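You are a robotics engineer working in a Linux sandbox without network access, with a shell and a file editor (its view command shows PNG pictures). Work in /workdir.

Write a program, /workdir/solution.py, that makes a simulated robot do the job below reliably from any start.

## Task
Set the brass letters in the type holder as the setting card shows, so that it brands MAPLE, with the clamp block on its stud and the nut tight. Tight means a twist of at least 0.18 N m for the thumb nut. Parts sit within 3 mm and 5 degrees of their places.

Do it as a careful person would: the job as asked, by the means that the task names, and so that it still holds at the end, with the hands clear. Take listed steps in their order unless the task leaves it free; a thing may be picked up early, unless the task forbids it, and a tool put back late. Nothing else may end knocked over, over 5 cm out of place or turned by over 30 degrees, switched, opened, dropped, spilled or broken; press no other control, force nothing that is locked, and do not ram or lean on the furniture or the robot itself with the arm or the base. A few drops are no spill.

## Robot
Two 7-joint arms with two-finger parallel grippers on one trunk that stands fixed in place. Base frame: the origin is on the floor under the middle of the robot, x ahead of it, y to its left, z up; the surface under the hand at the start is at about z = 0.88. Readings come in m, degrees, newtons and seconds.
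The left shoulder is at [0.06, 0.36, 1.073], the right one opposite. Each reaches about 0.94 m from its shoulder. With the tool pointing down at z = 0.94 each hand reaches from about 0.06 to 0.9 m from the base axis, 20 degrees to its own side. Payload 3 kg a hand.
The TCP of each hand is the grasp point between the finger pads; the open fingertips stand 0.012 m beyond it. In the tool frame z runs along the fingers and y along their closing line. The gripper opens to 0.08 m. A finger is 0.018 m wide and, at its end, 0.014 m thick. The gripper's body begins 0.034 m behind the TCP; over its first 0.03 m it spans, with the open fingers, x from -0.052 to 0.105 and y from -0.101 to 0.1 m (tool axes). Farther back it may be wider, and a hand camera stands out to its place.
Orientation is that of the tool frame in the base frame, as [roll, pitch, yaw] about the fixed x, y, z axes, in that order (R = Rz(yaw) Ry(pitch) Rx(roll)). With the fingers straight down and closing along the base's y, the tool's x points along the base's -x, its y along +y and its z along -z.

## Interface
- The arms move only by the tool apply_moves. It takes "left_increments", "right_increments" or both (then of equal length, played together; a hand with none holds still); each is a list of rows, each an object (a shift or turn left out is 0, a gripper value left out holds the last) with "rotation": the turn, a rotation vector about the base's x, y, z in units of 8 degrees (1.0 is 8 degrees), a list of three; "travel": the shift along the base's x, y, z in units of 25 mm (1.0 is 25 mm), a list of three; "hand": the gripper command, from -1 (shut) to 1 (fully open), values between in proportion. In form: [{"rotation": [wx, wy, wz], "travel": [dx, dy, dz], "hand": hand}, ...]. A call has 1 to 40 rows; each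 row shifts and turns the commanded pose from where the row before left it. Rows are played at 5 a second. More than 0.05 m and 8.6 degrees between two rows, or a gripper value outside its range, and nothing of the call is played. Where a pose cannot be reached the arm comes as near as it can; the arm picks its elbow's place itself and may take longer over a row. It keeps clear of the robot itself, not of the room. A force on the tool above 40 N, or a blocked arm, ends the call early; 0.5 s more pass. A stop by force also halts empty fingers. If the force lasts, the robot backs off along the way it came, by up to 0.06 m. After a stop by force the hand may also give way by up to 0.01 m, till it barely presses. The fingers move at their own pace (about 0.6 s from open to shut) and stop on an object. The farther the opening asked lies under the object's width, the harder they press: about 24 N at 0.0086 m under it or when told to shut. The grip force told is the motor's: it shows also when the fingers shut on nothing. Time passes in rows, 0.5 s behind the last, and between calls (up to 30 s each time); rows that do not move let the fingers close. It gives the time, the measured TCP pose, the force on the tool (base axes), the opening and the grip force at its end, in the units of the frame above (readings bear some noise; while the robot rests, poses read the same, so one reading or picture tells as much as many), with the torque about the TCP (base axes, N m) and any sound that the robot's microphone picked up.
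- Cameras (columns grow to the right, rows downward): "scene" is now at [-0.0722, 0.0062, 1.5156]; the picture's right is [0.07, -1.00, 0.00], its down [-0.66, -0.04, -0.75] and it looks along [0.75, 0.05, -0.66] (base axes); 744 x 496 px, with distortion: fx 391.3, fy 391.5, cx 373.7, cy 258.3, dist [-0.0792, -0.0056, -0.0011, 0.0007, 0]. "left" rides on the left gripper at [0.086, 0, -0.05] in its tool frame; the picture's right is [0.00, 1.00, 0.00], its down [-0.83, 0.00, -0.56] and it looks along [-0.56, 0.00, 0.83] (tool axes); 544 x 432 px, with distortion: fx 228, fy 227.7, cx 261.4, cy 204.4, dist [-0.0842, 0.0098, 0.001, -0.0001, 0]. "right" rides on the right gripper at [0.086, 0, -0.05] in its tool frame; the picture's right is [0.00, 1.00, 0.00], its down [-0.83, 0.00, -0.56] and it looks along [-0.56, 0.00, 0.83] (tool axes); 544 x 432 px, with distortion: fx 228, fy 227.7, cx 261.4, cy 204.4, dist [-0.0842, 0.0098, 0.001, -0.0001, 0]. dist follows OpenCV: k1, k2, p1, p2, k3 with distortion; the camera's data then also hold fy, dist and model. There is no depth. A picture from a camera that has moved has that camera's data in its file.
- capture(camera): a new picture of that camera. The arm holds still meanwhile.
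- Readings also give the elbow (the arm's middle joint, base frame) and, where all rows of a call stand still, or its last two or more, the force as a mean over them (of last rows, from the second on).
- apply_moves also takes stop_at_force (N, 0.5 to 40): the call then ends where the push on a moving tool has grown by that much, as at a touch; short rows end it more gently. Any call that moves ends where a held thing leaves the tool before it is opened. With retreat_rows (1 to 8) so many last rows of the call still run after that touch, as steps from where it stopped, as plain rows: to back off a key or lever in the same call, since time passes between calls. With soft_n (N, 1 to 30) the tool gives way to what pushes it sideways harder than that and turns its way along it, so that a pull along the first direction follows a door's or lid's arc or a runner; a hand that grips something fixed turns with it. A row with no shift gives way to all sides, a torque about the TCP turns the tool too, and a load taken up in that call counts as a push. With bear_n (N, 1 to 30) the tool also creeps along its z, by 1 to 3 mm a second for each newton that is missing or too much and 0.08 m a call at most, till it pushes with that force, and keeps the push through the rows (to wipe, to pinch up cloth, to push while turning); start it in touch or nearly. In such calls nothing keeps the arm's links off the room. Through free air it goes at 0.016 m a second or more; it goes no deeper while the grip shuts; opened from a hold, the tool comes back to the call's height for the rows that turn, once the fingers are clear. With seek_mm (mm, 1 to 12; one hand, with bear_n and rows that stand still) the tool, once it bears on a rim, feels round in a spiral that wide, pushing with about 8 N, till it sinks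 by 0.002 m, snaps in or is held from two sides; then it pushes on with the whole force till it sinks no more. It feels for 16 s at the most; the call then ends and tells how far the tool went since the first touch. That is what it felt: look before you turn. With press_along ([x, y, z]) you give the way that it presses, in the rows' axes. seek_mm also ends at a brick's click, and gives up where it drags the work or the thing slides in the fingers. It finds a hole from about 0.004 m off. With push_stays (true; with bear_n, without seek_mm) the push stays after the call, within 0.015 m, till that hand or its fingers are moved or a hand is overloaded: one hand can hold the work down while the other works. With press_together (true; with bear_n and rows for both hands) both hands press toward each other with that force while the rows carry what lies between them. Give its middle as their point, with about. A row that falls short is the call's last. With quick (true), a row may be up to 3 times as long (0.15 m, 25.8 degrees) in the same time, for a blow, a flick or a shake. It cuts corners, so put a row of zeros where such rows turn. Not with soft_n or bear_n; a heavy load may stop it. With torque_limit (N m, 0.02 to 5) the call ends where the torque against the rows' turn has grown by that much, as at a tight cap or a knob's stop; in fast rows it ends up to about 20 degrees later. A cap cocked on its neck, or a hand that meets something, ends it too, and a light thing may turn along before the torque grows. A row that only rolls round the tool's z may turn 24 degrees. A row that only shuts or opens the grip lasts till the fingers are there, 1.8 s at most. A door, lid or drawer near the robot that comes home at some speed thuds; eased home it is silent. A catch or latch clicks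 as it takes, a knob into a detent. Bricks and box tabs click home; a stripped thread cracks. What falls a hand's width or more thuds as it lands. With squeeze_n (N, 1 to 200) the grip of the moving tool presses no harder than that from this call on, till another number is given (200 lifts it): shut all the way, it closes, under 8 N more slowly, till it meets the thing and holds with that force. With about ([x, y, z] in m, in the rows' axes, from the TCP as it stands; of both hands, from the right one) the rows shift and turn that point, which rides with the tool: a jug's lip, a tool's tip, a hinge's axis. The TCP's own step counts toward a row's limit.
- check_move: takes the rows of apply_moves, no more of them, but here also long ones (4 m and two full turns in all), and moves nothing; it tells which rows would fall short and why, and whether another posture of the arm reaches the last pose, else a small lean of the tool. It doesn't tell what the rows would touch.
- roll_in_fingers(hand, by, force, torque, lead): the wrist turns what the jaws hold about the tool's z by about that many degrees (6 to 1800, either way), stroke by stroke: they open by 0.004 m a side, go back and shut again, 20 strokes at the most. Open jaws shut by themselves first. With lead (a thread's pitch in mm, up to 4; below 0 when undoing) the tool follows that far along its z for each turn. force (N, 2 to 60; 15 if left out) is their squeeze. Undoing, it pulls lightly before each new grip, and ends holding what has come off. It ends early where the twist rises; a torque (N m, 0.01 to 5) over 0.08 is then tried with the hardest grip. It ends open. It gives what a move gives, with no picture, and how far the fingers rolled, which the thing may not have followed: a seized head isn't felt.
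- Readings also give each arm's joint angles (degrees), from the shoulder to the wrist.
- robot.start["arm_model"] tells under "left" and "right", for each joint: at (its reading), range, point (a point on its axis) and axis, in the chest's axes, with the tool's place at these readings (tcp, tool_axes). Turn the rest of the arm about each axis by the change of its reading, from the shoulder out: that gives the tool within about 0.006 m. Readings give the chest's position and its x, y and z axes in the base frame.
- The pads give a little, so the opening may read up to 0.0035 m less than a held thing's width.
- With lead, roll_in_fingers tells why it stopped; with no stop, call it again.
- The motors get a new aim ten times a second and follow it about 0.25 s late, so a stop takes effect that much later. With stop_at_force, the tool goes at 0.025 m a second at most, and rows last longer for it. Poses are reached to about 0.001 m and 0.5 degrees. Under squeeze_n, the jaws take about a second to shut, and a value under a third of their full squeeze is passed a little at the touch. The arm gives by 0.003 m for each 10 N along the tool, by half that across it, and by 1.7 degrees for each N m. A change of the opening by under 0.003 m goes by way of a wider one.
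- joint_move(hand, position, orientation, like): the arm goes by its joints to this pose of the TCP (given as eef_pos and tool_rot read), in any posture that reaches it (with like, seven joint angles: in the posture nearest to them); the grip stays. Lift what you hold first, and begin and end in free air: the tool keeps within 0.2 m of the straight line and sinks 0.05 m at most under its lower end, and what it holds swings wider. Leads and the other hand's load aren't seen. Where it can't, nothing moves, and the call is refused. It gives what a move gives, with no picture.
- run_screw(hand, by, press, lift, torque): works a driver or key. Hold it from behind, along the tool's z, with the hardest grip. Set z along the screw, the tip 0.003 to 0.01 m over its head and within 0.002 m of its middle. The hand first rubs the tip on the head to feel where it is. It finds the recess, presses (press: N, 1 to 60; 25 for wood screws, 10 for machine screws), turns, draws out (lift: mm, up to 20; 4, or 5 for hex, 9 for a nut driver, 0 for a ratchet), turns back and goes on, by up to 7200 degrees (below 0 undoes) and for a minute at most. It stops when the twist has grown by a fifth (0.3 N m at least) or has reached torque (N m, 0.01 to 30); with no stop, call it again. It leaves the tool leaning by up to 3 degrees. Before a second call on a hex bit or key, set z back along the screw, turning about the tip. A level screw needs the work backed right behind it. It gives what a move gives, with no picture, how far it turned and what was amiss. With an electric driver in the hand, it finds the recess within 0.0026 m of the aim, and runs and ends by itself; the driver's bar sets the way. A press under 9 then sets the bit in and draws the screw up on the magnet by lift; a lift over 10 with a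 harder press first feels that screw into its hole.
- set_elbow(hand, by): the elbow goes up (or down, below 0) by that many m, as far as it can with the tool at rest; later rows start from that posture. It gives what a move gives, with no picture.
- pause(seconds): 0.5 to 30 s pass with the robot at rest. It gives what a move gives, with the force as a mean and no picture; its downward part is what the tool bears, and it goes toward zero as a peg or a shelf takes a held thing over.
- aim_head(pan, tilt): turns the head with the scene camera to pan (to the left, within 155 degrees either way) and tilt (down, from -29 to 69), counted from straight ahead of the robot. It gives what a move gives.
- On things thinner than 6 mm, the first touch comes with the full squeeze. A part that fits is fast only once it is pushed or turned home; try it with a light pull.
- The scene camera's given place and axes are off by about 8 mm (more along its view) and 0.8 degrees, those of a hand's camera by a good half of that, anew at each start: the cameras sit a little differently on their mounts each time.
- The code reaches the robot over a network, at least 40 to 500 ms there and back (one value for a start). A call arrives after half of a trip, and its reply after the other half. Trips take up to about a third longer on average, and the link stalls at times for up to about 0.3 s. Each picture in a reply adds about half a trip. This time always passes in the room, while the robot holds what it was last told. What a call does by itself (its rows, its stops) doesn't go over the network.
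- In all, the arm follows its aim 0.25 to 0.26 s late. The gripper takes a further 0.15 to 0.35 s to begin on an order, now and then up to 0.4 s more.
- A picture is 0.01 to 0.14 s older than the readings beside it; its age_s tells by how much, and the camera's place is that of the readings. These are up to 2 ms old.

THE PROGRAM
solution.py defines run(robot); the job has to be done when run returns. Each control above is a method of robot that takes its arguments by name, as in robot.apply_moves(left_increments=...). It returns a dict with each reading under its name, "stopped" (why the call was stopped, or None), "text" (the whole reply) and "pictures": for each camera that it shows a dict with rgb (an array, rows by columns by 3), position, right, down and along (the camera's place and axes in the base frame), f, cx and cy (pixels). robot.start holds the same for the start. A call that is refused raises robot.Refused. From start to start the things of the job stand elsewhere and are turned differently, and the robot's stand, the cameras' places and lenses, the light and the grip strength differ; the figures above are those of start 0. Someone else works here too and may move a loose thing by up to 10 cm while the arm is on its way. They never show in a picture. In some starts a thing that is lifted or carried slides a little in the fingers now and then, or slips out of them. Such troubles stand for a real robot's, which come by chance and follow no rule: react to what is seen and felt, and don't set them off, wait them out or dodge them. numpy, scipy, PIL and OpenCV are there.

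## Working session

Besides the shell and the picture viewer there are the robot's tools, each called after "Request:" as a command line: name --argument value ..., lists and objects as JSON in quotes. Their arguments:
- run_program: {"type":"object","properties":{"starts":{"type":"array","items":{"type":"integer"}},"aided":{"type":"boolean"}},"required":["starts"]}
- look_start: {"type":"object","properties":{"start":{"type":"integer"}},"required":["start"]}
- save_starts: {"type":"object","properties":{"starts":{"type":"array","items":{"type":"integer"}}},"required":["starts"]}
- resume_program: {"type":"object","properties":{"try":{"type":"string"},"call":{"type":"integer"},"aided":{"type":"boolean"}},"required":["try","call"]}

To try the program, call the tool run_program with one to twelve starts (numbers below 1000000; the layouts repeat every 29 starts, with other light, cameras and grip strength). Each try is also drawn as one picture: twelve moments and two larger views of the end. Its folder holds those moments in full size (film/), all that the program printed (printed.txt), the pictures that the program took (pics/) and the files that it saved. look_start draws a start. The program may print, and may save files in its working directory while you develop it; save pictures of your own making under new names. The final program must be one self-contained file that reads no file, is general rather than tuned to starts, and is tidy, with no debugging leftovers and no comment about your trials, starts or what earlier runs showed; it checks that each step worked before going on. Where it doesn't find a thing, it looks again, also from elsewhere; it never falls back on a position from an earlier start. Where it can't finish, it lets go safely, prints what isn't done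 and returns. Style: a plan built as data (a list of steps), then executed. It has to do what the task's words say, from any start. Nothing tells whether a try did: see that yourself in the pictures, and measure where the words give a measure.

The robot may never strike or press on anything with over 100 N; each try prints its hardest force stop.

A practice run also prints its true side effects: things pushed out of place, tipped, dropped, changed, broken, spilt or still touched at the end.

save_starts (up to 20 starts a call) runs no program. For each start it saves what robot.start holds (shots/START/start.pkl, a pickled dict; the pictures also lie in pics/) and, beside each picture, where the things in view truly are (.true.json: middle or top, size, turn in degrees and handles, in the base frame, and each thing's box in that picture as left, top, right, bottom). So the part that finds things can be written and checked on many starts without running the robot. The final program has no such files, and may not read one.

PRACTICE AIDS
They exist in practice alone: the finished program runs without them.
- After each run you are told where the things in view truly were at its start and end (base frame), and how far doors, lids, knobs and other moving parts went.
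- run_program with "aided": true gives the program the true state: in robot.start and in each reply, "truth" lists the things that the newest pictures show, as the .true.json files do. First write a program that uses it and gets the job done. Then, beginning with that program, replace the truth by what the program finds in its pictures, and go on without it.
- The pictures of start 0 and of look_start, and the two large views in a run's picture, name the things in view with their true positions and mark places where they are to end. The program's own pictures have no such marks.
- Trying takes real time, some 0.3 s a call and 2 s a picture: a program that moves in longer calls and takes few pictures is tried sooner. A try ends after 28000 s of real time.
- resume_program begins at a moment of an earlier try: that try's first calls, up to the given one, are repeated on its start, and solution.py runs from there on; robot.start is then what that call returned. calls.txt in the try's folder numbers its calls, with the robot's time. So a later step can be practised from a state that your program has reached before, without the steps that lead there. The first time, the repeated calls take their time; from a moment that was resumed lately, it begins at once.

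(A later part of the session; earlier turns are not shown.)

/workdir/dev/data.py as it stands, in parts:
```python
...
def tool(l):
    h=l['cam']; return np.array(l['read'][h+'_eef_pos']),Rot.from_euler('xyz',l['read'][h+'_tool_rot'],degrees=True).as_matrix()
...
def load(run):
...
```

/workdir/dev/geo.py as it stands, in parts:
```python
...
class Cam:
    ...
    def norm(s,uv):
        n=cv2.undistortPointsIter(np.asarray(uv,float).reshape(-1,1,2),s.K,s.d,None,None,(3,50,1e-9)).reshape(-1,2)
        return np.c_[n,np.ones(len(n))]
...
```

View /workdir/v/a.png

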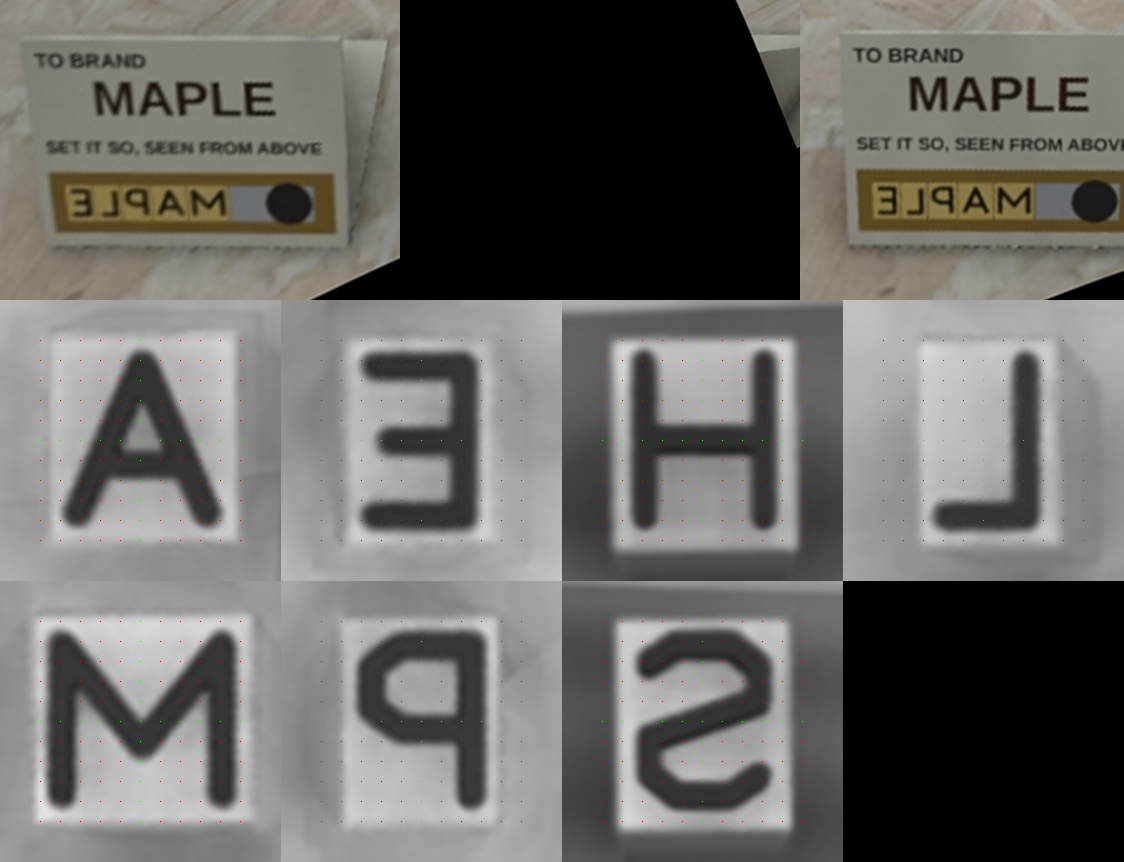

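```bash
cd /workdir; mkdir -p src; cat > src/a_head.py <<'E'
"""Set the brass letters in the type holder to brand MAPLE, clamp them and tighten the thumb nut.

Lengths are in metres and angles in degrees.  Every thing has its own frame, with the origin in
the middle of its foot.  The holder's x runs from the closed end of its channel to the stud.
"""
from dataclasses import dataclass, field, replace
from functools import cached_property, lru_cache
from itertools import combinations, product

import cv2
import numpy as np
from scipy.optimize import least_squares, minimize
from scipy.spatial.transform import Rotation

# ---------------------------------------------------------------- the things

WORD = "MAPLE"
ROW = WORD[::-1]                    # a brand prints mirrored: the last letter goes in first
TABLE = 0.88

WIDTH = dict(A=.020, E=.016, H=.019, L=.015, M=.023, P=.017, S=.018)
DEPTH, BODY, RELIEF = .022, .025, .002
STROKES = dict(                     # the mirrored faces, as polylines in a box from -1 to 1
    A=[[(-1, -1), (0, 1), (1, -1)], [(-.65, -.3), (.65, -.3)]],
    E=[[(-1, 1), (1, 1), (1, -1), (-1, -1)], [(1, 0), (-.65, 0)]],
    H=[[(-1, 1), (-1, -1)], [(1, 1), (1, -1)], [(-1, 0), (1, 0)]],
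    L=[[(1, 1), (1, -1), (-1, -1)]],
    M=[[(-1, -1), (-1, 1), (0, -.3), (1, 1), (1, -1)]],
    P=[[(1, -1), (1, 1), (-.4, 1), (-1, .65), (-1, .2), (-.4, -.1), (1, -.1)]],
    S=[[(-1, .7), (-.5, 1), (.5, 1), (1, .7), (1, .3), (-1, -.3), (-1, -.7), (-.5, -1), (.5, -1),
        (1, -.7)]])

BASE, FLOOR, RAIL = .012, .022, .034            # heights of the holder's parts
WALL, STUD, STUD_TOP = -.0725, .0535, .046      # the channel's closed end and the stud
CLAMP_HOLE = .0095                              # along the clamp block's x
PITCH = 0.8                                     # of the stud's thread, in mm
SIZE = dict(holder=(.170, .072, BASE), board=(.330, .050, .008), card=(.150, .087, .084),
            vice=(.170, .130, .022), clamp=(.047, .022, .012), nut=(.026, .026, .014),
            **{letter: (width, DEPTH, BODY) for letter, width in WIDTH.items()})
CHANNEL = (-.080, .080, -.019, .019, BASE, RAIL)
SOLIDS = dict(                                  # boxes (x0, x1, y0, y1, z0, z1) beside the main one
    holder=[(-.080, .080, -.019, -.0115, BASE, RAIL), (-.080, .080, .0115, .019, BASE, RAIL),
            (-.080, WALL, -.019, .019, BASE, RAIL), (-.080, .080, -.019, .019, BASE, FLOOR),
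            (STUD - .0025, STUD + .0025, -.0025, .0025, FLOOR, STUD_TOP)],
    vice=[(-.040, .040, -.125, .068, 0, .080), (-.076, .076, -.105, -.022, .05, .127),
          (-.100, .100, -.145, -.120, .03, .060)])


def turn(axis, angle):
    return Rotation.from_euler(axis, angle, degrees=True).as_matrix()


def heading(angle):
    return np.array([np.cos(np.radians(angle)), np.sin(np.radians(angle)), 0.])


def bearing(vector):
    return np.degrees(np.arctan2(vector[1], vector[0]))


def wrap(angle, period=360):
    return (angle + period / 2) % period - period / 2


def span(a, b):
    """The distance between two points, seen from above."""
    return float(np.hypot(a[0] - b[0], a[1] - b[1]))


def up(height):
    return np.array([0., 0., height])


def corners(box):
    return np.array(list(product(box[0:2], box[2:4], box[4:6])), float)


@dataclass(eq=False)
class Thing:
    """A thing on the bench.  A letter whose face is not turned up is named "block"."""
    name: str
    foot: np.ndarray
    yaw: float
    size: tuple = None
    score: float = 0.
    sight: float = 1.               # how far and how much aslant it was seen: small is good
    face: bool = False              # a block's face is known to point along its x

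    def __post_init__(self):
        self.size = SIZE[self.name] if self.size is None else self.size

    @property
    def axes(self):
        c, s, _ = heading(self.yaw)
        return np.array([[c, -s, 0], [s, c, 0], [0, 0, 1]])

    @property
    def middle(self):
        return self.foot + up(self.size[2] / 2)

    def to_base(self, points):
        return np.asarray(points, float) @ self.axes.T + self.foot

    def to_own(self, points):
        return (np.asarray(points, float) - self.foot) @ self.axes

    def shifted(self, dx, dy, dyaw=0.):
        return replace(self, foot=self.to_base([dx, dy, 0]), yaw=self.yaw + dyaw)

    def body(self):
        """The corners of the main body, in its own frame."""
        x, y, z = self.size
        if self.name == "nut":
            return np.array([heading(a) * x / 2 + up(h) for a in range(0, 360, 20) for h in (0, z)])
        if self.name == "card":
            return np.vstack([corners((-x / 2, x / 2, -y / 2, y / 2, 0, .002)),
                              [(-x / 2, .015, z), (x / 2, .015, z)]])
        return corners((-x / 2, x / 2, -y / 2, y / 2, 0, z))

    def solids(self):
        """Convex parts, as corners in the base frame, that together hold the whole thing."""
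        parts = [self.body()] + [corners(box) for box in SOLIDS.get(self.name, [])]
        if self.name in WIDTH:
            parts[0] = parts[0] * [1, 1, 1 + RELIEF / BODY]
        if self.face:
            parts[0][parts[0][:, 0] > 0, 0] += RELIEF
        return [self.to_base(part) for part in parts]

E
cat > src/b_view.py <<'E'

# ---------------------------------------------------------------- pictures

def ramp(values, low, high):
    return np.clip((values - low) / (high - low), 0, 1).astype(np.float32)


class View:
    """A picture with its camera.  `hidden` are convex parts of the robot that stand in it."""

    def __init__(self, picture, hidden=()):
        self.rgb = np.asarray(picture["rgb"], np.uint8)
        self.origin = np.array(picture["position"], float)
        axes = np.array([picture["right"], picture["down"], picture["along"]], float).T
        self.axes = Rotation.from_matrix(axes).as_matrix()
        self.focal = np.array([picture["f"], picture.get("fy", picture["f"])], float)
        self.centre = np.array([picture["cx"], picture["cy"]], float)
        self.dist = np.array(picture.get("dist", np.zeros(5)), float)
        self.hidden = hidden

    def project(self, points):
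        """The pixels of points; far outside the picture for those that the lens does not cover."""
        local = (np.asarray(points, float) - self.origin) @ self.axes
        depth = np.maximum(local[..., 2], 1e-4)
        x, y = local[..., 0] / depth, local[..., 1] / depth
        k1, k2, p1, p2, k3 = self.dist
        r = np.minimum(x * x + y * y, 3.)
        gain = 1 + r * (k1 + r * (k2 + r * k3))
        bent = np.stack([x * gain + 2 * p1 * x * y + p2 * (r + 2 * x * x),
                         y * gain + 2 * p2 * x * y + p1 * (r + 2 * y * y)], -1)
        return np.clip(bent * self.focal + self.centre, -5000, 5000)

    def rays(self, pixels):
        """The directions of pixels, in the camera's own axes."""
        bent = (np.asarray(pixels, float) - self.centre) / self.focal
        flat = cv2.undistortPointsIter(bent.reshape(-1, 1, 2), np.eye(3), self.dist, None, None,
                                       (3, 40, 1e-9)).reshape(-1, 2)
        return np.c_[flat, np.ones(len(flat))]

    def sample(self, image, points, outside=0.):
        pixels = self.project(points).astype(np.float32)
        return cv2.remap(image, pixels, None, cv2.INTER_LINEAR, borderValue=outside)

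    def sight(self, point):
        """The camera's distance from a point, counted larger where it looks at it aslant."""
        line = self.origin - point
        return float(line @ line / max(line[2], 1e-3))

    def outline(self, solid):
        """The outline of a convex solid in the picture, bent by the lens where it is large."""
        flat = (solid - self.origin) @ self.axes
        flat = flat[:, :2] / np.maximum(flat[:, 2:], 1e-3)
        ring = solid[cv2.convexHull(flat.astype(np.float32), returnPoints=False)[:, 0]]
        edges = [np.linspace(a, b, 1 + int(np.linalg.norm(b - a) / .01), endpoint=False)
                 for a, b in zip(ring, np.roll(ring, -1, 0))]
        return self.project(np.vstack(edges))

    def mask(self, solids, grow=0):
        """The pixels that the solids cover."""
        image = np.zeros(self.rgb.shape[:2], np.uint8)
        for solid in solids:
            cv2.fillPoly(image, [np.int32(self.outline(solid) * 16)], 1, shift=4)
        return cv2.dilate(image, disc(grow)) > 0

    @cached_property
    def open(self):
        """1 where the picture shows the room and not the hand."""
        return np.float32(~self.mask(self.hidden, 5))

    @cached_property
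    def cues(self):
        """How much each pixel looks like each material, taking the bench top as white."""
        logs = np.log(cv2.GaussianBlur(self.rgb.astype(np.float32), (0, 0), .6) + 8)
        top = logs[:int(.6 * len(logs)):3, ::3].reshape(-1, 3)
        pale = top[(abs(top[:, 1] - top[:, 2] - .12) < .2) & (top[:, 0] > top[:, 2] - .05)]
        pale = pale if len(pale) > 100 else top
        red, green, blue = np.moveaxis(
            logs - np.median(pale[pale[:, 1] >= np.median(pale[:, 1])], 0), -1, 0)
        yellow, ruddy, cold = green - blue, red - green, blue - red
        dim = ramp(green, -.45, -.85)
        brass = ramp(yellow, .12, .32)
        return dict(
            light=np.exp((red + green) / 2),
            brass=brass,
            dark=dim * (1 - brass) * ramp(ruddy, .14, .06),
            shade=dim * (1 - brass),
            wood=dim * (1 - brass) * ramp(ruddy, .04, .12),
            blue=ramp(cold, .55, .85),
            steel=ramp(cold, .08, .2) * (1 - dim) * ramp(cold, .6, .4),
            bare=ramp(abs(yellow), .17, .11) * ramp(abs(cold), .24, .16) * (1 - dim))


@lru_cache(None)
def disc(radius):
    return cv2.getStructuringElement(cv2.MORPH_ELLIPSE, (2 * radius + 1, 2 * radius + 1))


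def lattice(centre, yaw, half_x, half_y, step):
    """Level points around a centre: columns run along the yaw, rows across it."""
    x = np.arange(-round(half_x / step), round(half_x / step) + 1) * step
    y = np.arange(-round(half_y / step), round(half_y / step) + 1) * step
    return centre + x[None, :, None] * heading(yaw) + y[:, None, None] * heading(yaw + 90)

E
cat > dev/load.py <<'E'
import sys,pickle,numpy as np,cv2,glob,time
sys.path.insert(0,'/workdir/dev')
import data
def src(upto='z'):
    return ''.join(open(f).read() for f in sorted(glob.glob('/workdir/src/*.py')) if f.split('/')[-1][0]<=upto)
def module(upto='z'):
    import types; m=types.ModuleType('sol'); sys.modules['sol']=m; open('/tmp/sol.py','w').write(src(upto)); exec(compile(src(upto),'/tmp/sol.py','exec'),m.__dict__); return m
def view(S,l):
    hid=[]
    if l['cam']!='scene' and hasattr(S,'finger_solids'):
        p,R=data.tool(l); hid=[s@R.T+p for s in S.finger_solids(l['read'][l['cam']+'_gripper_width'])]
    v=S.View(l['pic'],hid)
    if 'c' in l: v.origin=l['c'].p; v.axes=l['c'].R
    return v
def sheet(ims,cols,out='/workdir/v/a.png',k=1):
    h=max(i.shape[0] for i in ims); w=max(i.shape[1] for i in ims)
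    ims=[np.pad(i if i.ndim==3 else np.dstack([i]*3),((0,h-i.shape[0]),(0,w-i.shape[1]),(0,0))) for i in ims]
    while len(ims)%cols: ims.append(ims[0]*0)
    o=np.vstack([np.hstack(ims[i:i+cols]) for i in range(0,len(ims),cols)]).astype(np.uint8)
    cv2.imwrite(out,cv2.resize(o,None,fx=k,fy=k,interpolation=cv2.INTER_AREA if k<1 else cv2.INTER_CUBIC)[...,::-1])
def cueim(v):
    c=v.cues; o=np.zeros(v.rgb.shape,np.float32)
    for k,col in dict(brass=(255,220,0),dark=(0,160,0),wood=(200,0,0),blue=(0,0,255),steel=(0,255,255),bare=(90,90,90)).items(): o+=c[k][...,None]*col
    return o.clip(0,255)*(0.4+0.6*v.open[...,None])
E
cat > /tmp/c.py <<'E'
import sys; sys.path.insert(0,'/workdir/dev')
from load import *
S=module('b'); ims=[]
for r in data.RUNS:
    L=data.load(r)
    for l in [[l for l in L if l['tag']=='survey'][0],[l for l in L if l['tag']=='survey'][1],[l for l in L if l['tag']=='clamp block'][0]]:
        ims.append(cueim(view(S,l))[:265])
sheet(ims,3,k=0.9)
E
python /tmp/c.py
```

```text
(no output)
```

View /workdir/v/a.png

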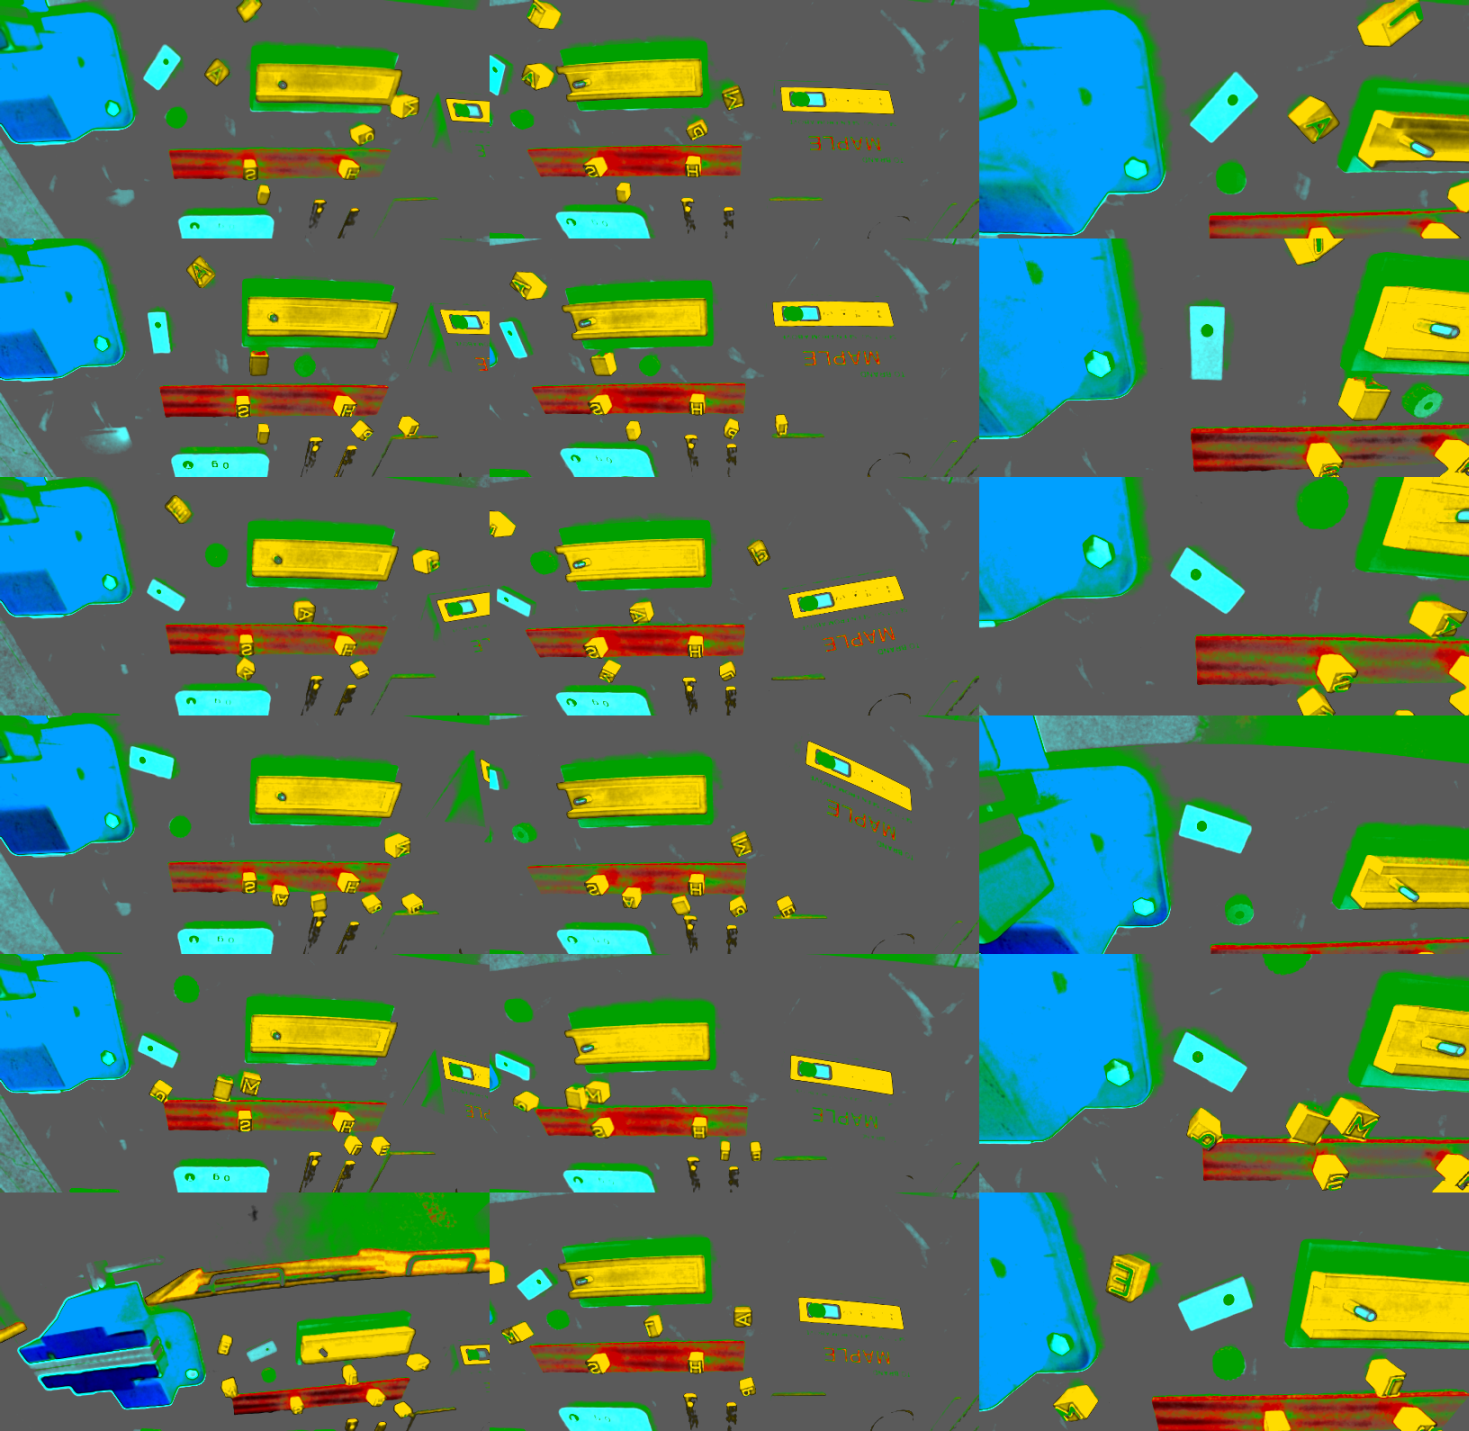

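```bash
cd /workdir; cat > /tmp/c.py <<'E'
import sys; sys.path.insert(0,'/workdir/dev')
from load import *
S=module('b'); R={}
for r in data.RUNS+['010_start14']:
    L=data.load(r); T=L[0]['T']
    for l in L:
        if 'c' not in l: continue
        v=view(S,l)
        logs=np.log(cv2.GaussianBlur(v.rgb.astype(np.float32),(0,0),.6)+8)
        top=logs[:int(.6*len(logs)):3,::3].reshape(-1,3); pale=top[(abs(top[:,1]-top[:,2]-.12)<.2)&(top[:,0]>top[:,2]-.05)]
        ref=np.median(pale[pale[:,1]>=np.median(pale[:,1])],0); lg=logs-ref
        R.setdefault('ref',[]).append([ref[1],ref[1]-ref[2],ref[0]-ref[1],ref[2]-ref[0]])
        def at(k,n,o):
            t=T[n]; P=S.Thing('nut',np.array([*t['centre'][:2],t['foot_top_z'][0]]),t['yaw']).to_base(o); uv=v.project(P)
            if 5<uv[0]<538 and 5<uv[1]<255 and v.sight(P)<0.4:
                x=lg[int(uv[1]+.5),int(uv[0]+.5)]; R.setdefault(k,[]).append([x[1],x[1]-x[2],x[0]-x[1],x[2]-x[0]])
        at('nut','thumb nut',[.008,0,.014]); at('nuthole','thumb nut',[0,0,.014]); at('clamp','clamp block',[-.008,0,.012]); at('chole','clamp block',[.0095,0,.012])
        d=v.origin-T['clamp block']['centre']; s=np.sign(d@S.heading(T['clamp block']['yaw']+90))
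        at('cshadow','clamp block',[0,s*.0135,0])
        if abs(d@S.heading(T['clamp block']['yaw']+90))>.05: at('cside','clamp block',[0,s*.011,.006])
        s=np.sign((v.origin-T['type holder']['centre'])@S.heading(T['type holder']['yaw']+90))
        at('slate','type holder',[0,s*.03,.012]); at('rail','type holder',[0,.015,.034]); at('hshadow','type holder',[0,s*.039,0]); at('board','type board',[-.02,0,.008])
        at('vice','type holder',[.26,0,.012]); at('table','type holder',[.2,.075,0])
for k,a in R.items(): print(k.ljust(8),len(a),*[f"{n} {np.round(np.percentile(np.array(a)[:,i],[2,15,50,85,98]),2)}" for i,n in enumerate(['G','yel','rud','cold'])])
E
python /tmp/c.py
```

```text
ref      144 G [5.01 5.1  5.19 5.29 5.38] yel [0.07 0.08 0.1  0.13 0.15] rud [0.02 0.04 0.07 0.08 0.08] cold [-0.22 -0.2  -0.17 -0.12 -0.1 ]
nut      60 G [-1.36 -1.21 -0.95 -0.79 -0.06] yel [-0.17 -0.15 -0.14 -0.12 -0.01] rud [-0.08 -0.07 -0.06 -0.05 -0.02] cold [0.03 0.18 0.21 0.22 0.23]
nuthole  60 G [-3.15 -2.98 -2.85 -2.41 -0.11] yel [-0.23 -0.17 -0.12  0.01  0.06] rud [-0.17 -0.11 -0.05  0.02  0.1 ] cold [-0.16 -0.02  0.18  0.24  0.32]
clamp    45 G [-0.32 -0.15  0.01  0.19  0.27] yel [-0.13 -0.12 -0.11 -0.1   0.05] rud [-0.08 -0.08 -0.07 -0.06  0.03] cold [-0.07  0.17  0.18  0.2   0.21]
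chole    44 G [-2.6  -2.06 -1.3  -0.99 -0.26] yel [-0.18 -0.12 -0.08 -0.01  0.04] rud [-0.12 -0.09 -0.05  0.01  0.04] cold [-0.05  0.    0.14  0.21  0.28]
cshadow  53 G [-0.89 -0.73 -0.49 -0.33  0.06] yel [-0.1  -0.02  0.    0.04  0.06] rud [-0.05 -0.01  0.01  0.02  0.03] cold [-0.08 -0.07 -0.    0.02  0.15]
slate    86 G [-1.27 -1.11 -0.95 -0.83 -0.55] yel [-0.19 -0.17 -0.16 -0.14  0.04] rud [-0.16 -0.14 -0.12 -0.11  0.01] cold [-0.05  0.26  0.28  0.31  0.34]
rail     79 G [-0.46 -0.18  0.05  0.14  0.27] yel [0.23 0.26 0.29 0.31 0.33] rud [-0.01  0.05  0.06  0.08  0.09] cold [-0.42 -0.39 -0.35 -0.3  -0.23]
hshadow  90 G [-0.73 -0.65 -0.53 -0.34 -0.09] yel [-0.05 -0.03  0.01  0.04  0.06] rud [-0.03 -0.02  0.01  0.02  0.03] cold [-0.09 -0.06 -0.02  0.05  0.07]
board    92 G [-1.02 -0.9  -0.79 -0.71 -0.63] yel [-0.04 -0.03 -0.01  0.02  0.04] rud [0.07 0.09 0.11 0.13 0.14] cold [-0.17 -0.15 -0.1  -0.06 -0.03]
vice     32 G [-1.66 -1.54 -1.3  -1.08 -0.83] yel [-0.57 -0.56 -0.55 -0.49 -0.45] rud [-0.5  -0.48 -0.45 -0.36 -0.28] cold [0.74 0.85 0.99 1.04 1.07]
table    43 G [-0.76 -0.3  -0.01  0.07  0.11] yel [-0.03 -0.02 -0.01  0.28  0.43] rud [-0.01 -0.01 -0.01  0.07  0.14] cold [-0.57 -0.35  0.02  0.03  0.04]
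cside    28 G [-1.06 -0.83 -0.69  0.    0.05] yel [-0.28 -0.03 -0.    0.02  0.06] rud [-0.18 -0.02 -0.    0.01  0.02] cold [-0.06 -0.03  0.    0.06  0.46]
```

```bash
cd /workdir; python - <<'E'
import re
s=open('src/b_view.py').read()
a=s.index("        yellow, ruddy, cold ="); b=s.index("@lru_cache(None)\ndef disc")
s=s[:a]+'''        yellow, cold = green - blue, blue - red
        dim, brass = ramp(green, -.35, -.65), ramp(yellow, .06, .26)
        grey = ramp(cold, .04, .16) * ramp(cold, .6, .45)
        cues = dict(light=np.exp((red + green) / 2), brass=brass, rich=ramp(yellow, .2, .4),
                    iron=grey * dim, steel=grey * (1 - dim), blue=ramp(cold, .4, .7),
                    wood=dim * (1 - brass) * ramp(red - green, .03, .08),
                    bare=ramp(abs(yellow), .15, .09) * ramp(abs(cold), .2, .12))
        hand = self.mask(self.hidden, 5)
        return {name: np.where(hand, np.nan, cue).astype(np.float32) for name, cue in cues.items()}

    def cue(self, name, without=()):
        """A cue, blanked (NaN) where the hand or the given things stand in the picture."""
        solids = [solid for thing in without for solid in thing.solids()]
        return np.where(self.mask(solids, 2), np.float32(np.nan), self.cues[name])

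    def shows(self, thing):
        return bool(np.isfinite(self.sample(self.cues["light"], thing.solids()[0][None])).all())


'''+s[b:]
a=s.index("    @cached_property\n    def open"); b=s.index("    @cached_property\n    def cues")
s=s[:a]+s[b:]
s=s.replace('''    def sample(self, image, points, outside=0.):
        pixels = self.project(points).astype(np.float32)
        return cv2.remap(image, pixels, None, cv2.INTER_LINEAR, borderValue=outside)
''','''    def sample(self, image, points):
        return read(image, self.project(points))

    def through(self, point, z):
        """Where the line of sight through a point meets the level z."""
        line = point - self.origin
        return self.origin + line * (z - self.origin[2]) / line[2]
''')
s=s.replace('''class View:''','''def read(image, pixels):
    """An image's values at a table of pixels; NaN outside it."""
    return cv2.remap(image, np.float32(pixels), None, cv2.INTER_LINEAR, borderValue=np.nan)


class View:''')
s=s.replace('''        edges = [np.linspace(a, b, 1 + int(np.linalg.norm(b - a) / .01), endpoint=False)
                 for a, b in zip(ring, np.roll(ring, -1, 0))]
        return self.project(np.vstack(edges))
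''','''        shares = np.arange(8)[:, None] / 8
        edges = ring[:, None] + (np.roll(ring, -1, 0) - ring)[:, None] * shares
        return self.project(edges.reshape(-1, 3))
''').replace("bent by the lens where it is large","its edges bent by the lens")
open('src/b_view.py','w').write(s)
s=open('src/a_head.py').read()
s=s.replace('''    size: tuple = None
''','''    size: tuple = None
    pitch: float = 0.               # about its own y, as it may hang in the fingers
''').replace('''        return np.array([[c, -s, 0], [s, c, 0], [0, 0, 1]])
''','''        cp, sp, _ = heading(self.pitch)
        return np.array([[c * cp, -s, c * sp], [s * cp, c, s * sp], [-sp, 0, cp]])
''').replace('''        return self.foot + up(self.size[2] / 2)
''','''        return self.to_base(up(self.size[2] / 2))
''')
open('src/a_head.py','w').write(s)
E
cat > src/c_find.py <<'E'

# ---------------------------------------------------------------- finding things in pictures

CUE = dict(holder="brass", board="wood", card="brass", vice="blue", clamp="steel", nut="iron",
           block="brass", **dict.fromkeys(WIDTH, "brass"))
CARD_FRAME = np.array([(x, y, z) for x in (-.069, .069) for y, z in ((-.040, .006), (-.023, .030))])


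def coloured(thing):
    """The corners of that convex part of a thing which has the colour of its cue."""
    body = thing.body()
    if thing.name in ("clamp", "nut", "board"):
        body = body[body[:, 2] > 0]
    special = dict(holder=corners(CHANNEL), card=CARD_FRAME, vice=body * [1, 1, .55])
    return special.get(thing.name, body)


def contrast(thing, views, images, reach):
    """The step of the cue across a thing's outline, at points all round it; NaN where hidden."""
    solid, steps = thing.to_base(coloured(thing)), []
    for view, image in zip(views, images):
        ring = view.outline(solid)
        ring = np.vstack([ring, ring[:1]])
        way = np.r_[0, np.cumsum(np.hypot(*np.diff(ring, axis=0).T))]
        even = np.linspace(0, way[-1], 120 if thing.size[0] < .1 else 360, endpoint=False)
        ring = np.c_[np.interp(even, way, ring[:, 0]), np.interp(even, way, ring[:, 1])]
        along = np.roll(ring, -1, 0) - np.roll(ring, 1, 0)
        outward = along[:, ::-1] * [1, -1] / (np.hypot(*along.T)[:, None] + 1e-9)
        offsets = np.array([-1, -.6, -.25, .25, .6, 1]) * reach
        values = read(image, ring[:, None] + outward[:, None] * offsets[:, None])
        steps.append(values[:, :3].mean(1) - values[:, 3:].mean(1))
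    return np.concatenate(steps)


def climb(score, steps):
    """The changes, of about the size of the steps, that make a score greatest."""
    count = len(steps)
    best = minimize(lambda x: -score(x * steps), np.zeros(count), method="Nelder-Mead", options=dict(
        initial_simplex=np.vstack([np.zeros(count), np.eye(count)]) - 1 / (count + 1),
        xatol=.02, fatol=1e-3, maxfev=90 * count))
    return best.x * steps


def fit_outline(thing, views, without=(), reaches=(6, 2), vary=Thing.shifted, steps=None):
    """Move a thing till its outline lies on the edges of its colour, from coarse to fine."""
    images = [view.cue(CUE[thing.name], without) for view in views]
    steps = np.array(steps or (.0006, .0006, .07 / thing.size[0]))
    for reach in reaches:
        def score(change):
            return np.nansum(contrast(vary(thing, *change), views, images, reach)) / 120
        thing = vary(thing, *climb(lambda c: score(c) - 2e-4 * np.sum((c / steps) ** 2), steps * reach))
    seen = contrast(thing, views, images, 3)
    return replace(thing, score=float(np.nansum(seen) / max(np.isfinite(seen).sum(), .35 * len(seen))),
                   sight=min(view.sight(thing.middle) for view in views))


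def mosaic(views, images, points):
    """The mean of the images at points, over the views that show them; NaN where none does."""
    values = np.array([view.sample(image, points) for view, image in zip(views, images)])
    count = np.isfinite(values).sum(0)
    return np.where(count, np.nansum(values, 0) / np.maximum(count, 1), np.nan).astype(np.float32)


def patches(name, views, centre, radius, count, without=()):
    """Rough poses at which the pictures hold a patch of that thing's colour, size and shape."""
    part = coloured(Thing(name, np.zeros(3), 0))
    middle, extent = (part.min(0) + part.max(0)) / 2, np.ptp(part, axis=0)[:2]
    step = .004 if extent[0] > .1 else .002
    inner = tuple(int(e / step) | 1 for e in extent)
    outer = tuple(n + 6 for n in inner)
    share = np.prod(inner) / np.prod(outer)
    images = [view.cue(CUE[name], without) for view in views]
    found = []
    for yaw in [0] if name == "nut" else range(0, 180, 5 if extent[0] > .1 else 15):
        points = lattice(np.r_[centre[:2], TABLE + middle[2]], yaw, radius, radius, step)
        level = np.nan_to_num(mosaic(views, images, points), nan=.15)
        inside = cv2.blur(level, inner)
        score = inside - (cv2.blur(level, outer) - share * inside) / (1 - share)
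        for row, column in np.argwhere((score == cv2.dilate(score, disc(5))) & (score > .25)):
            found.append(Thing(name, np.r_[points[row, column, :2], TABLE], yaw,
                               score=float(score[row, column])))
    best = []
    for thing in sorted(found, key=lambda t: -t.score):
        if len(best) < count and all(span(thing.foot, b.foot) > extent[0] / 2 for b in best):
            best.append(thing)
    return best


def facing(thing):
    """A thing that looks the same both ways round, turned so that its y leads away from the robot."""
    return thing if thing.axes[:, 1] @ thing.foot > 0 else replace(thing, yaw=wrap(thing.yaw + 180))


def find_holder(views, centre, radius):
    """The brass channel with the dark base along its sides, or None."""
    best = None
    for rough in patches("holder", views, centre, radius, 6):
        holder = fit_outline(facing(rough), views)
        ledges = holder.to_base([[(x, y, BASE) for x in np.linspace(-.07, .07, 15)] for y in (-.028, .028)])
        dark = np.nan_to_num(mosaic(views, [view.cues["iron"] for view in views], ledges)).mean(1).max()
        holder.score = min(holder.score, 1.2 * dark)
        if holder.score > (best.score if best else .4):
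            best = holder
    return best


def stud_ahead(holder, views):
    """The holder turned so that its x points to the end of the channel where the stud stands."""
    def stud(h):
        head = lattice(h.to_base([STUD, 0, STUD_TOP - .003]), h.yaw, .002, .002, .001)
        return 1 - np.nan_to_num(mosaic(views, [v.cues["brass"] for v in views], head), nan=1).mean()
    return max((holder, replace(holder, yaw=wrap(holder.yaw + 180))), key=stud)


def find_fixture(name, views, holder, without):
    """The board, the card or the vice near the holder, or None."""
    fits = []
    for rough in patches(name, views, holder.foot, .45, 3, without):
        rough = rough if np.cos(np.radians(rough.yaw - holder.yaw)) > 0 else rough.shifted(0, 0, 180)
        rough = rough.shifted(0, -coloured(rough)[:, 1].mean())
        fits.append(fit_outline(rough, views, without, reaches=(8, 3)))
    best = max(fits, key=lambda t: t.score, default=None)
    return best if best and best.score > .25 else None


@lru_cache(None)
def glyph(letter, step):
    """A letter's face as the pictures show it: 1 on the brass, 0 on the strokes."""
    fine = 1e-4
    half = np.array([round((size / 2 - .001) / step) for size in (WIDTH[letter], DEPTH)])
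    scale = round(step / fine)
    image = np.full((2 * half[::-1] + 1) * scale, 255, np.uint8)
    for stroke in STROKES[letter]:
        line = np.array(stroke) * [WIDTH[letter] / 2 - .0035, .0075] / fine + (half + .5) * scale - .5
        cv2.polylines(image, [np.int32(np.round(line))], False, 0, 27)
    image = cv2.GaussianBlur(np.float32(image) / 255, (0, 0), 5)
    return cv2.resize(image, tuple(2 * half + 1), interpolation=cv2.INTER_AREA)


def face_points(letter, step=.0005):
    rows, columns = glyph(letter.name, step).shape
    return letter.to_base(lattice(up(BODY + RELIEF / 2), 0, columns // 2 * step, rows // 2 * step, step))


def likeness(letter, view):
    """How well the picture shows this letter's face at its pose, from -1 to 1."""
    seen, model = view.sample(view.cues["light"], face_points(letter)), glyph(letter.name, .0005)
    shown = np.isfinite(seen)
    if shown.mean() < .7:
        return 0.
    seen, model = seen[shown] - seen[shown].mean(), model[shown] - model[shown].mean()
    return float(seen @ model / (np.linalg.norm(seen) * np.linalg.norm(model) + 1e-9))


def fit_face(letter, view, vary=Thing.shifted, steps=(.001, .001, 4)):
    letter = vary(letter, *climb(lambda c: likeness(vary(letter, *c), view), np.array(steps)))
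    brass = view.sample(view.cues["brass"], face_points(letter))[glyph(letter.name, .0005) > .9]
    score = likeness(letter, view) * min(1., 2 * float(np.nan_to_num(brass, nan=.5).mean()))
    return replace(letter, score=score, sight=view.sight(letter.middle))


def read_face(view, foot, radius, names=tuple(WIDTH)):
    """The standing letter that fits best within a radius of this foot."""
    step, tries = .0008, {}
    for yaw in range(0, 360, 10):
        points = lattice(foot + up(BODY + RELIEF / 2), yaw, radius + .011, radius + .011, step)
        seen = np.nan_to_num(view.sample(view.cues["light"], points), nan=.8)
        for name in names:
            model = glyph(name, step)
            _, score, _, (column, row) = cv2.minMaxLoc(cv2.matchTemplate(seen, model, cv2.TM_CCOEFF_NORMED))
            if name not in tries or score > tries[name].score:
                at = points[row + model.shape[0] // 2, column + model.shape[1] // 2]
                tries[name] = Thing(name, np.r_[at[:2], foot[2]], wrap(yaw), score=score)
    best = sorted(tries.values(), key=lambda t: -t.score)[:2]
    return max((fit_face(letter, view) for letter in best), key=lambda t: t.score)


def resized(block, dx, dy, dyaw, *growth):
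    size = np.array(block.size) + np.r_[growth, np.zeros(3 - len(growth))]
    return replace(block.shifted(dx, dy, dyaw), size=tuple(np.clip(size, .014, .028)))


def fit_block(foot, views, without):
    """The brass box of about a letter's size that fits the pictures best near this foot."""
    rough = [fit_outline(Thing("block", foot, yaw, (.022, .021, .020)), views, without, (5,))
             for yaw in (0, 30, 60)]
    steps = (.0006, .0006, 3, .001, .001) + (.001,) * (len(views) > 1)
    return fit_outline(max(rough, key=lambda t: t.score), views, without, (4, 2), resized, steps)


def turned_to_face(block, views):
    """The block with its x pointing to the side that bears the dark face, if one is seen."""
    def darkness(b):
        x, y, z = b.size
        slab = b.to_base([[(x / 2 + out, side, high) for side in np.linspace(-y / 2 + .003, y / 2 - .003, 9)
                           for high in np.linspace(.003, z - .003, 9)] for out in (.0008, .0016)])
        shares = []
        for view in views:
            light = view.sample(view.cues["light"], slab)
            shares.append(np.mean(ramp(np.nan_to_num(light, nan=1), .42, .26)))
        return float(np.mean(shares))

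    x, y, z = block.size
    ways = [replace(block, yaw=wrap(block.yaw + 90 * k), size=(y, x, z) if k % 2 else (x, y, z))
            for k in range(4)]
    ways = [(darkness(way), way) for way in ways if way.size[0] > .0215] or [(0, block)]
    dark, way = max(ways, key=lambda pair: pair[0])
    return replace(way, face=dark > .05 and z < .0255)


def brass_spots(view, without):
    """The middles of the letter-sized brass patches in a view, with how rich their colour is."""
    points = lattice(np.r_[view.origin[:2], TABLE + .018], 0, .3, .3, .002)
    brass, rich = (cv2.GaussianBlur(np.nan_to_num(view.sample(view.cue(name, without), points)), (0, 0), 3.5)
                   for name in ("brass", "rich"))
    level = brass + .3 * rich
    peaks = np.argwhere((level == cv2.dilate(level, disc(4))) & (brass > .4) & (rich > .08))
    return sorted(((points[r, c], float(rich[r, c])) for r, c in peaks), key=lambda spot: -spot[1])


def hole_depth(thing, view):
    """How much darker than its surround the hole of the clamp block or the nut is, from 0 to 1."""
    hole = np.array([CLAMP_HOLE if thing.name == "clamp" else 0, 0, thing.size[2]])
    rings = thing.to_base([[hole + heading(a) * r for a in range(0, 360, 30)] for r in (.0015, .0065)])
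    inner, outer = np.nan_to_num(view.sample(view.cues["light"], rings), nan=1).mean(1)
    return float(1 - inner / outer)


def fit_part(part, view, without=(), reaches=(5, 2)):
    """The clamp block or the nut fitted to the picture; the score counts its outline and its hole."""
    part = fit_outline(part, [view], without, reaches)
    part = max((part, part.shifted(0, 0, 180)), key=lambda t: hole_depth(t, view))
    return replace(part, yaw=wrap(part.yaw), score=min(part.score, 2.5 * hole_depth(part, view)))

E
cat > /tmp/t1.py <<'E'
import sys; sys.path.insert(0,'/workdir/dev')
from load import *
S=module('c')
def err(t,T,per=360):
    if t is None: return None
    d=(t.foot[:2]-T['centre'][:2])*1000; return f"{d[0]:.1f},{d[1]:.1f},{S.wrap(t.yaw-T['yaw'],per):.1f} s{t.score:.2f}"
import json
for s in range(20):
    d=pickle.load(open(f'shots/{s}/start.pkl','rb')); T={t['name']:t for f in glob.glob(f'shots/{s}/pics/*.true.json') for t in json.load(open(f))['things']}
    t0=time.time(); h=S.find_holder([S.View(d['pictures']['scene'])],np.array([.55,0,0]),.75); print(s,err(h,T['type holder']),round(time.time()-t0,1),end=' | ')
print()
for r in data.RUNS:
    L=data.load(r); T=L[0]['T']
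    V=[view(S,l) for l in L if l['tag'] in('survey','cal')]
    V=[V[0],V[4],V[1],V[2],V[3]] if not r.endswith('18') else V[4:]
    t0=time.time(); h=S.stud_ahead(S.find_holder(V,np.array(T['type holder']['centre'])+.02,.15),V)
    T['v']=dict(centre=h.to_base([.32,-.01,0]),yaw=h.yaw)
    print(r,err(h,T['type holder']),*[(n,err(S.find_fixture(n,V,h,[h]),T[k])) for n,k in[('board','type board'),('card','setting card'),('vice','v')]],round(time.time()-t0,1))
E
python /tmp/t1.py
```

```text
0 None 2.3 | 1 None 1.9 | 2 12.0,-8.7,-0.4 s0.68 1.9 | 3 11.8,2.4,0.5 s0.64 2.0 | 4 12.1,11.9,1.5 s0.71 1.9 | 5 -9.6,2.6,0.8 s0.61 2.0 | 6 -4.1,1.7,-0.0 s0.71 2.1 | 7 3.1,-0.3,-1.2 s0.66 2.0 | 8 12.5,4.9,-0.8 s0.63 2.0 | 9 -7.4,7.1,0.0 s0.72 1.9 | 10 7.4,2.0,-0.5 s0.76 1.8 | 11 2.6,9.2,0.1 s0.69 1.9 | 12 -5.3,7.6,0.3 s0.62 2.1 | 13 -9.1,4.6,-1.1 s0.68 2.0 | 14 -3.8,-6.4,0.6 s0.65 2.0 | 15 26.1,-8.2,-0.2 s0.72 2.3 | 16 20.9,0.2,-0.8 s0.72 2.1 | 17 None 2.1 | 18 None 2.0 | 19 28.4,8.9,0.1 s0.70 2.1 | 
005_start2 -0.2,-0.2,0.0 s0.68 ('board', '-2.5,0.8,0.1 s0.69') ('card', '10.5,48.2,-7.2 s0.33') ('vice', '1.4,-4.1,0.8 s0.35') 10.2
005_start4 -0.1,-0.7,-0.0 s0.72 ('board', '-2.0,-0.2,-0.3 s0.66') ('card', '493.7,-299.6,-6.2 s0.33') ('vice', '1.0,-3.2,0.4 s0.46') 9.6
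005_start7 -0.1,-0.5,0.0 s0.74 ('board', '-2.2,-0.2,-0.1 s0.67') ('card', None) ('vice', '1.2,-3.4,0.4 s0.43') 9.6
005_start9 -0.1,-0.6,0.0 s0.73 ('board', '-2.5,0.0,-0.0 s0.62') ('card', '510.9,-314.1,12.5 s0.29') ('vice', '1.4,-2.9,0.5 s0.38') 10.2
005_start15 -0.1,-0.2,-0.0 s0.74 ('board', '-2.2,-0.2,0.1 s0.65') ('card', '452.3,-314.6,1.0 s0.32') ('vice', '1.4,-3.0,0.5 s0.44') 9.5
005_start18 0.2,-0.8,-0.0 s0.71 ('board', '-1.2,-1.9,-0.2 s0.67') ('card', '241.1,-670.4,-30.6 s0.39') ('vice', '5.6,-3.0,3.5 s0.38') 8.0
```

```bash
cd /workdir; cat > /tmp/t2.py <<'E'
import sys; sys.path.insert(0,'/workdir/dev')
from load import *
from scipy.optimize import minimize
S=module('c'); D=[]
for r in data.RUNS+['010_start14']:
    L=data.load(r); T=L[0]['T']; t=T['setting card']; c=S.Thing('card',np.array([*t['centre'][:2],.88]),t['yaw'])
    V=[view(S,l) for l in L if l['cam']=='left']; V=[v for v in V if v.shows(S.Thing('nut',c.to_base([0,-.03,0]),0))]
    D.append((c,V))
print([len(V) for c,V in D])
def f(x,reach):
    S.CARD_FRAME=np.array([(a*x[0],y,z) for a in(-1,1) for y,z in(x[1:3],x[3:5])])/1000
    return -sum(np.nansum(S.contrast(c,V,[v.cues['brass'] for v in V],reach)) for c,V in D)
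x=np.array([69,-40,6,-23,30.])
for reach in(10,4,2): r=minimize(f,x,args=(reach,),method='Nelder-Mead',options=dict(initial_simplex=x+np.vstack([np.zeros(5),np.eye(5)*4]),xatol=.1,fatol=1)); x=r.x; print(x.round(1),r.fun)
ims=[]
for c,V in D[:6]:
    v=V[0]; im=v.rgb.copy()
    for s in [c.to_base(S.CARD_FRAME)]+c.solids(): cv2.polylines(im,[np.int32(v.outline(s))],True,(255,0,0))
    ims.append(im[:260,244:])
sheet(ims,3)
E
python /tmp/t2.py
```

```text
[4, 3, 5, 3, 3, 6, 4]
[ 69.7 -38.1  11.2 -12.6  33.6] -7297.80322265625
[ 69.5 -37.2  10.9 -13.6  34.2] -8076.3212890625
[ 69.5 -37.1  10.8 -13.7  34.4] -6868.9287109375
```

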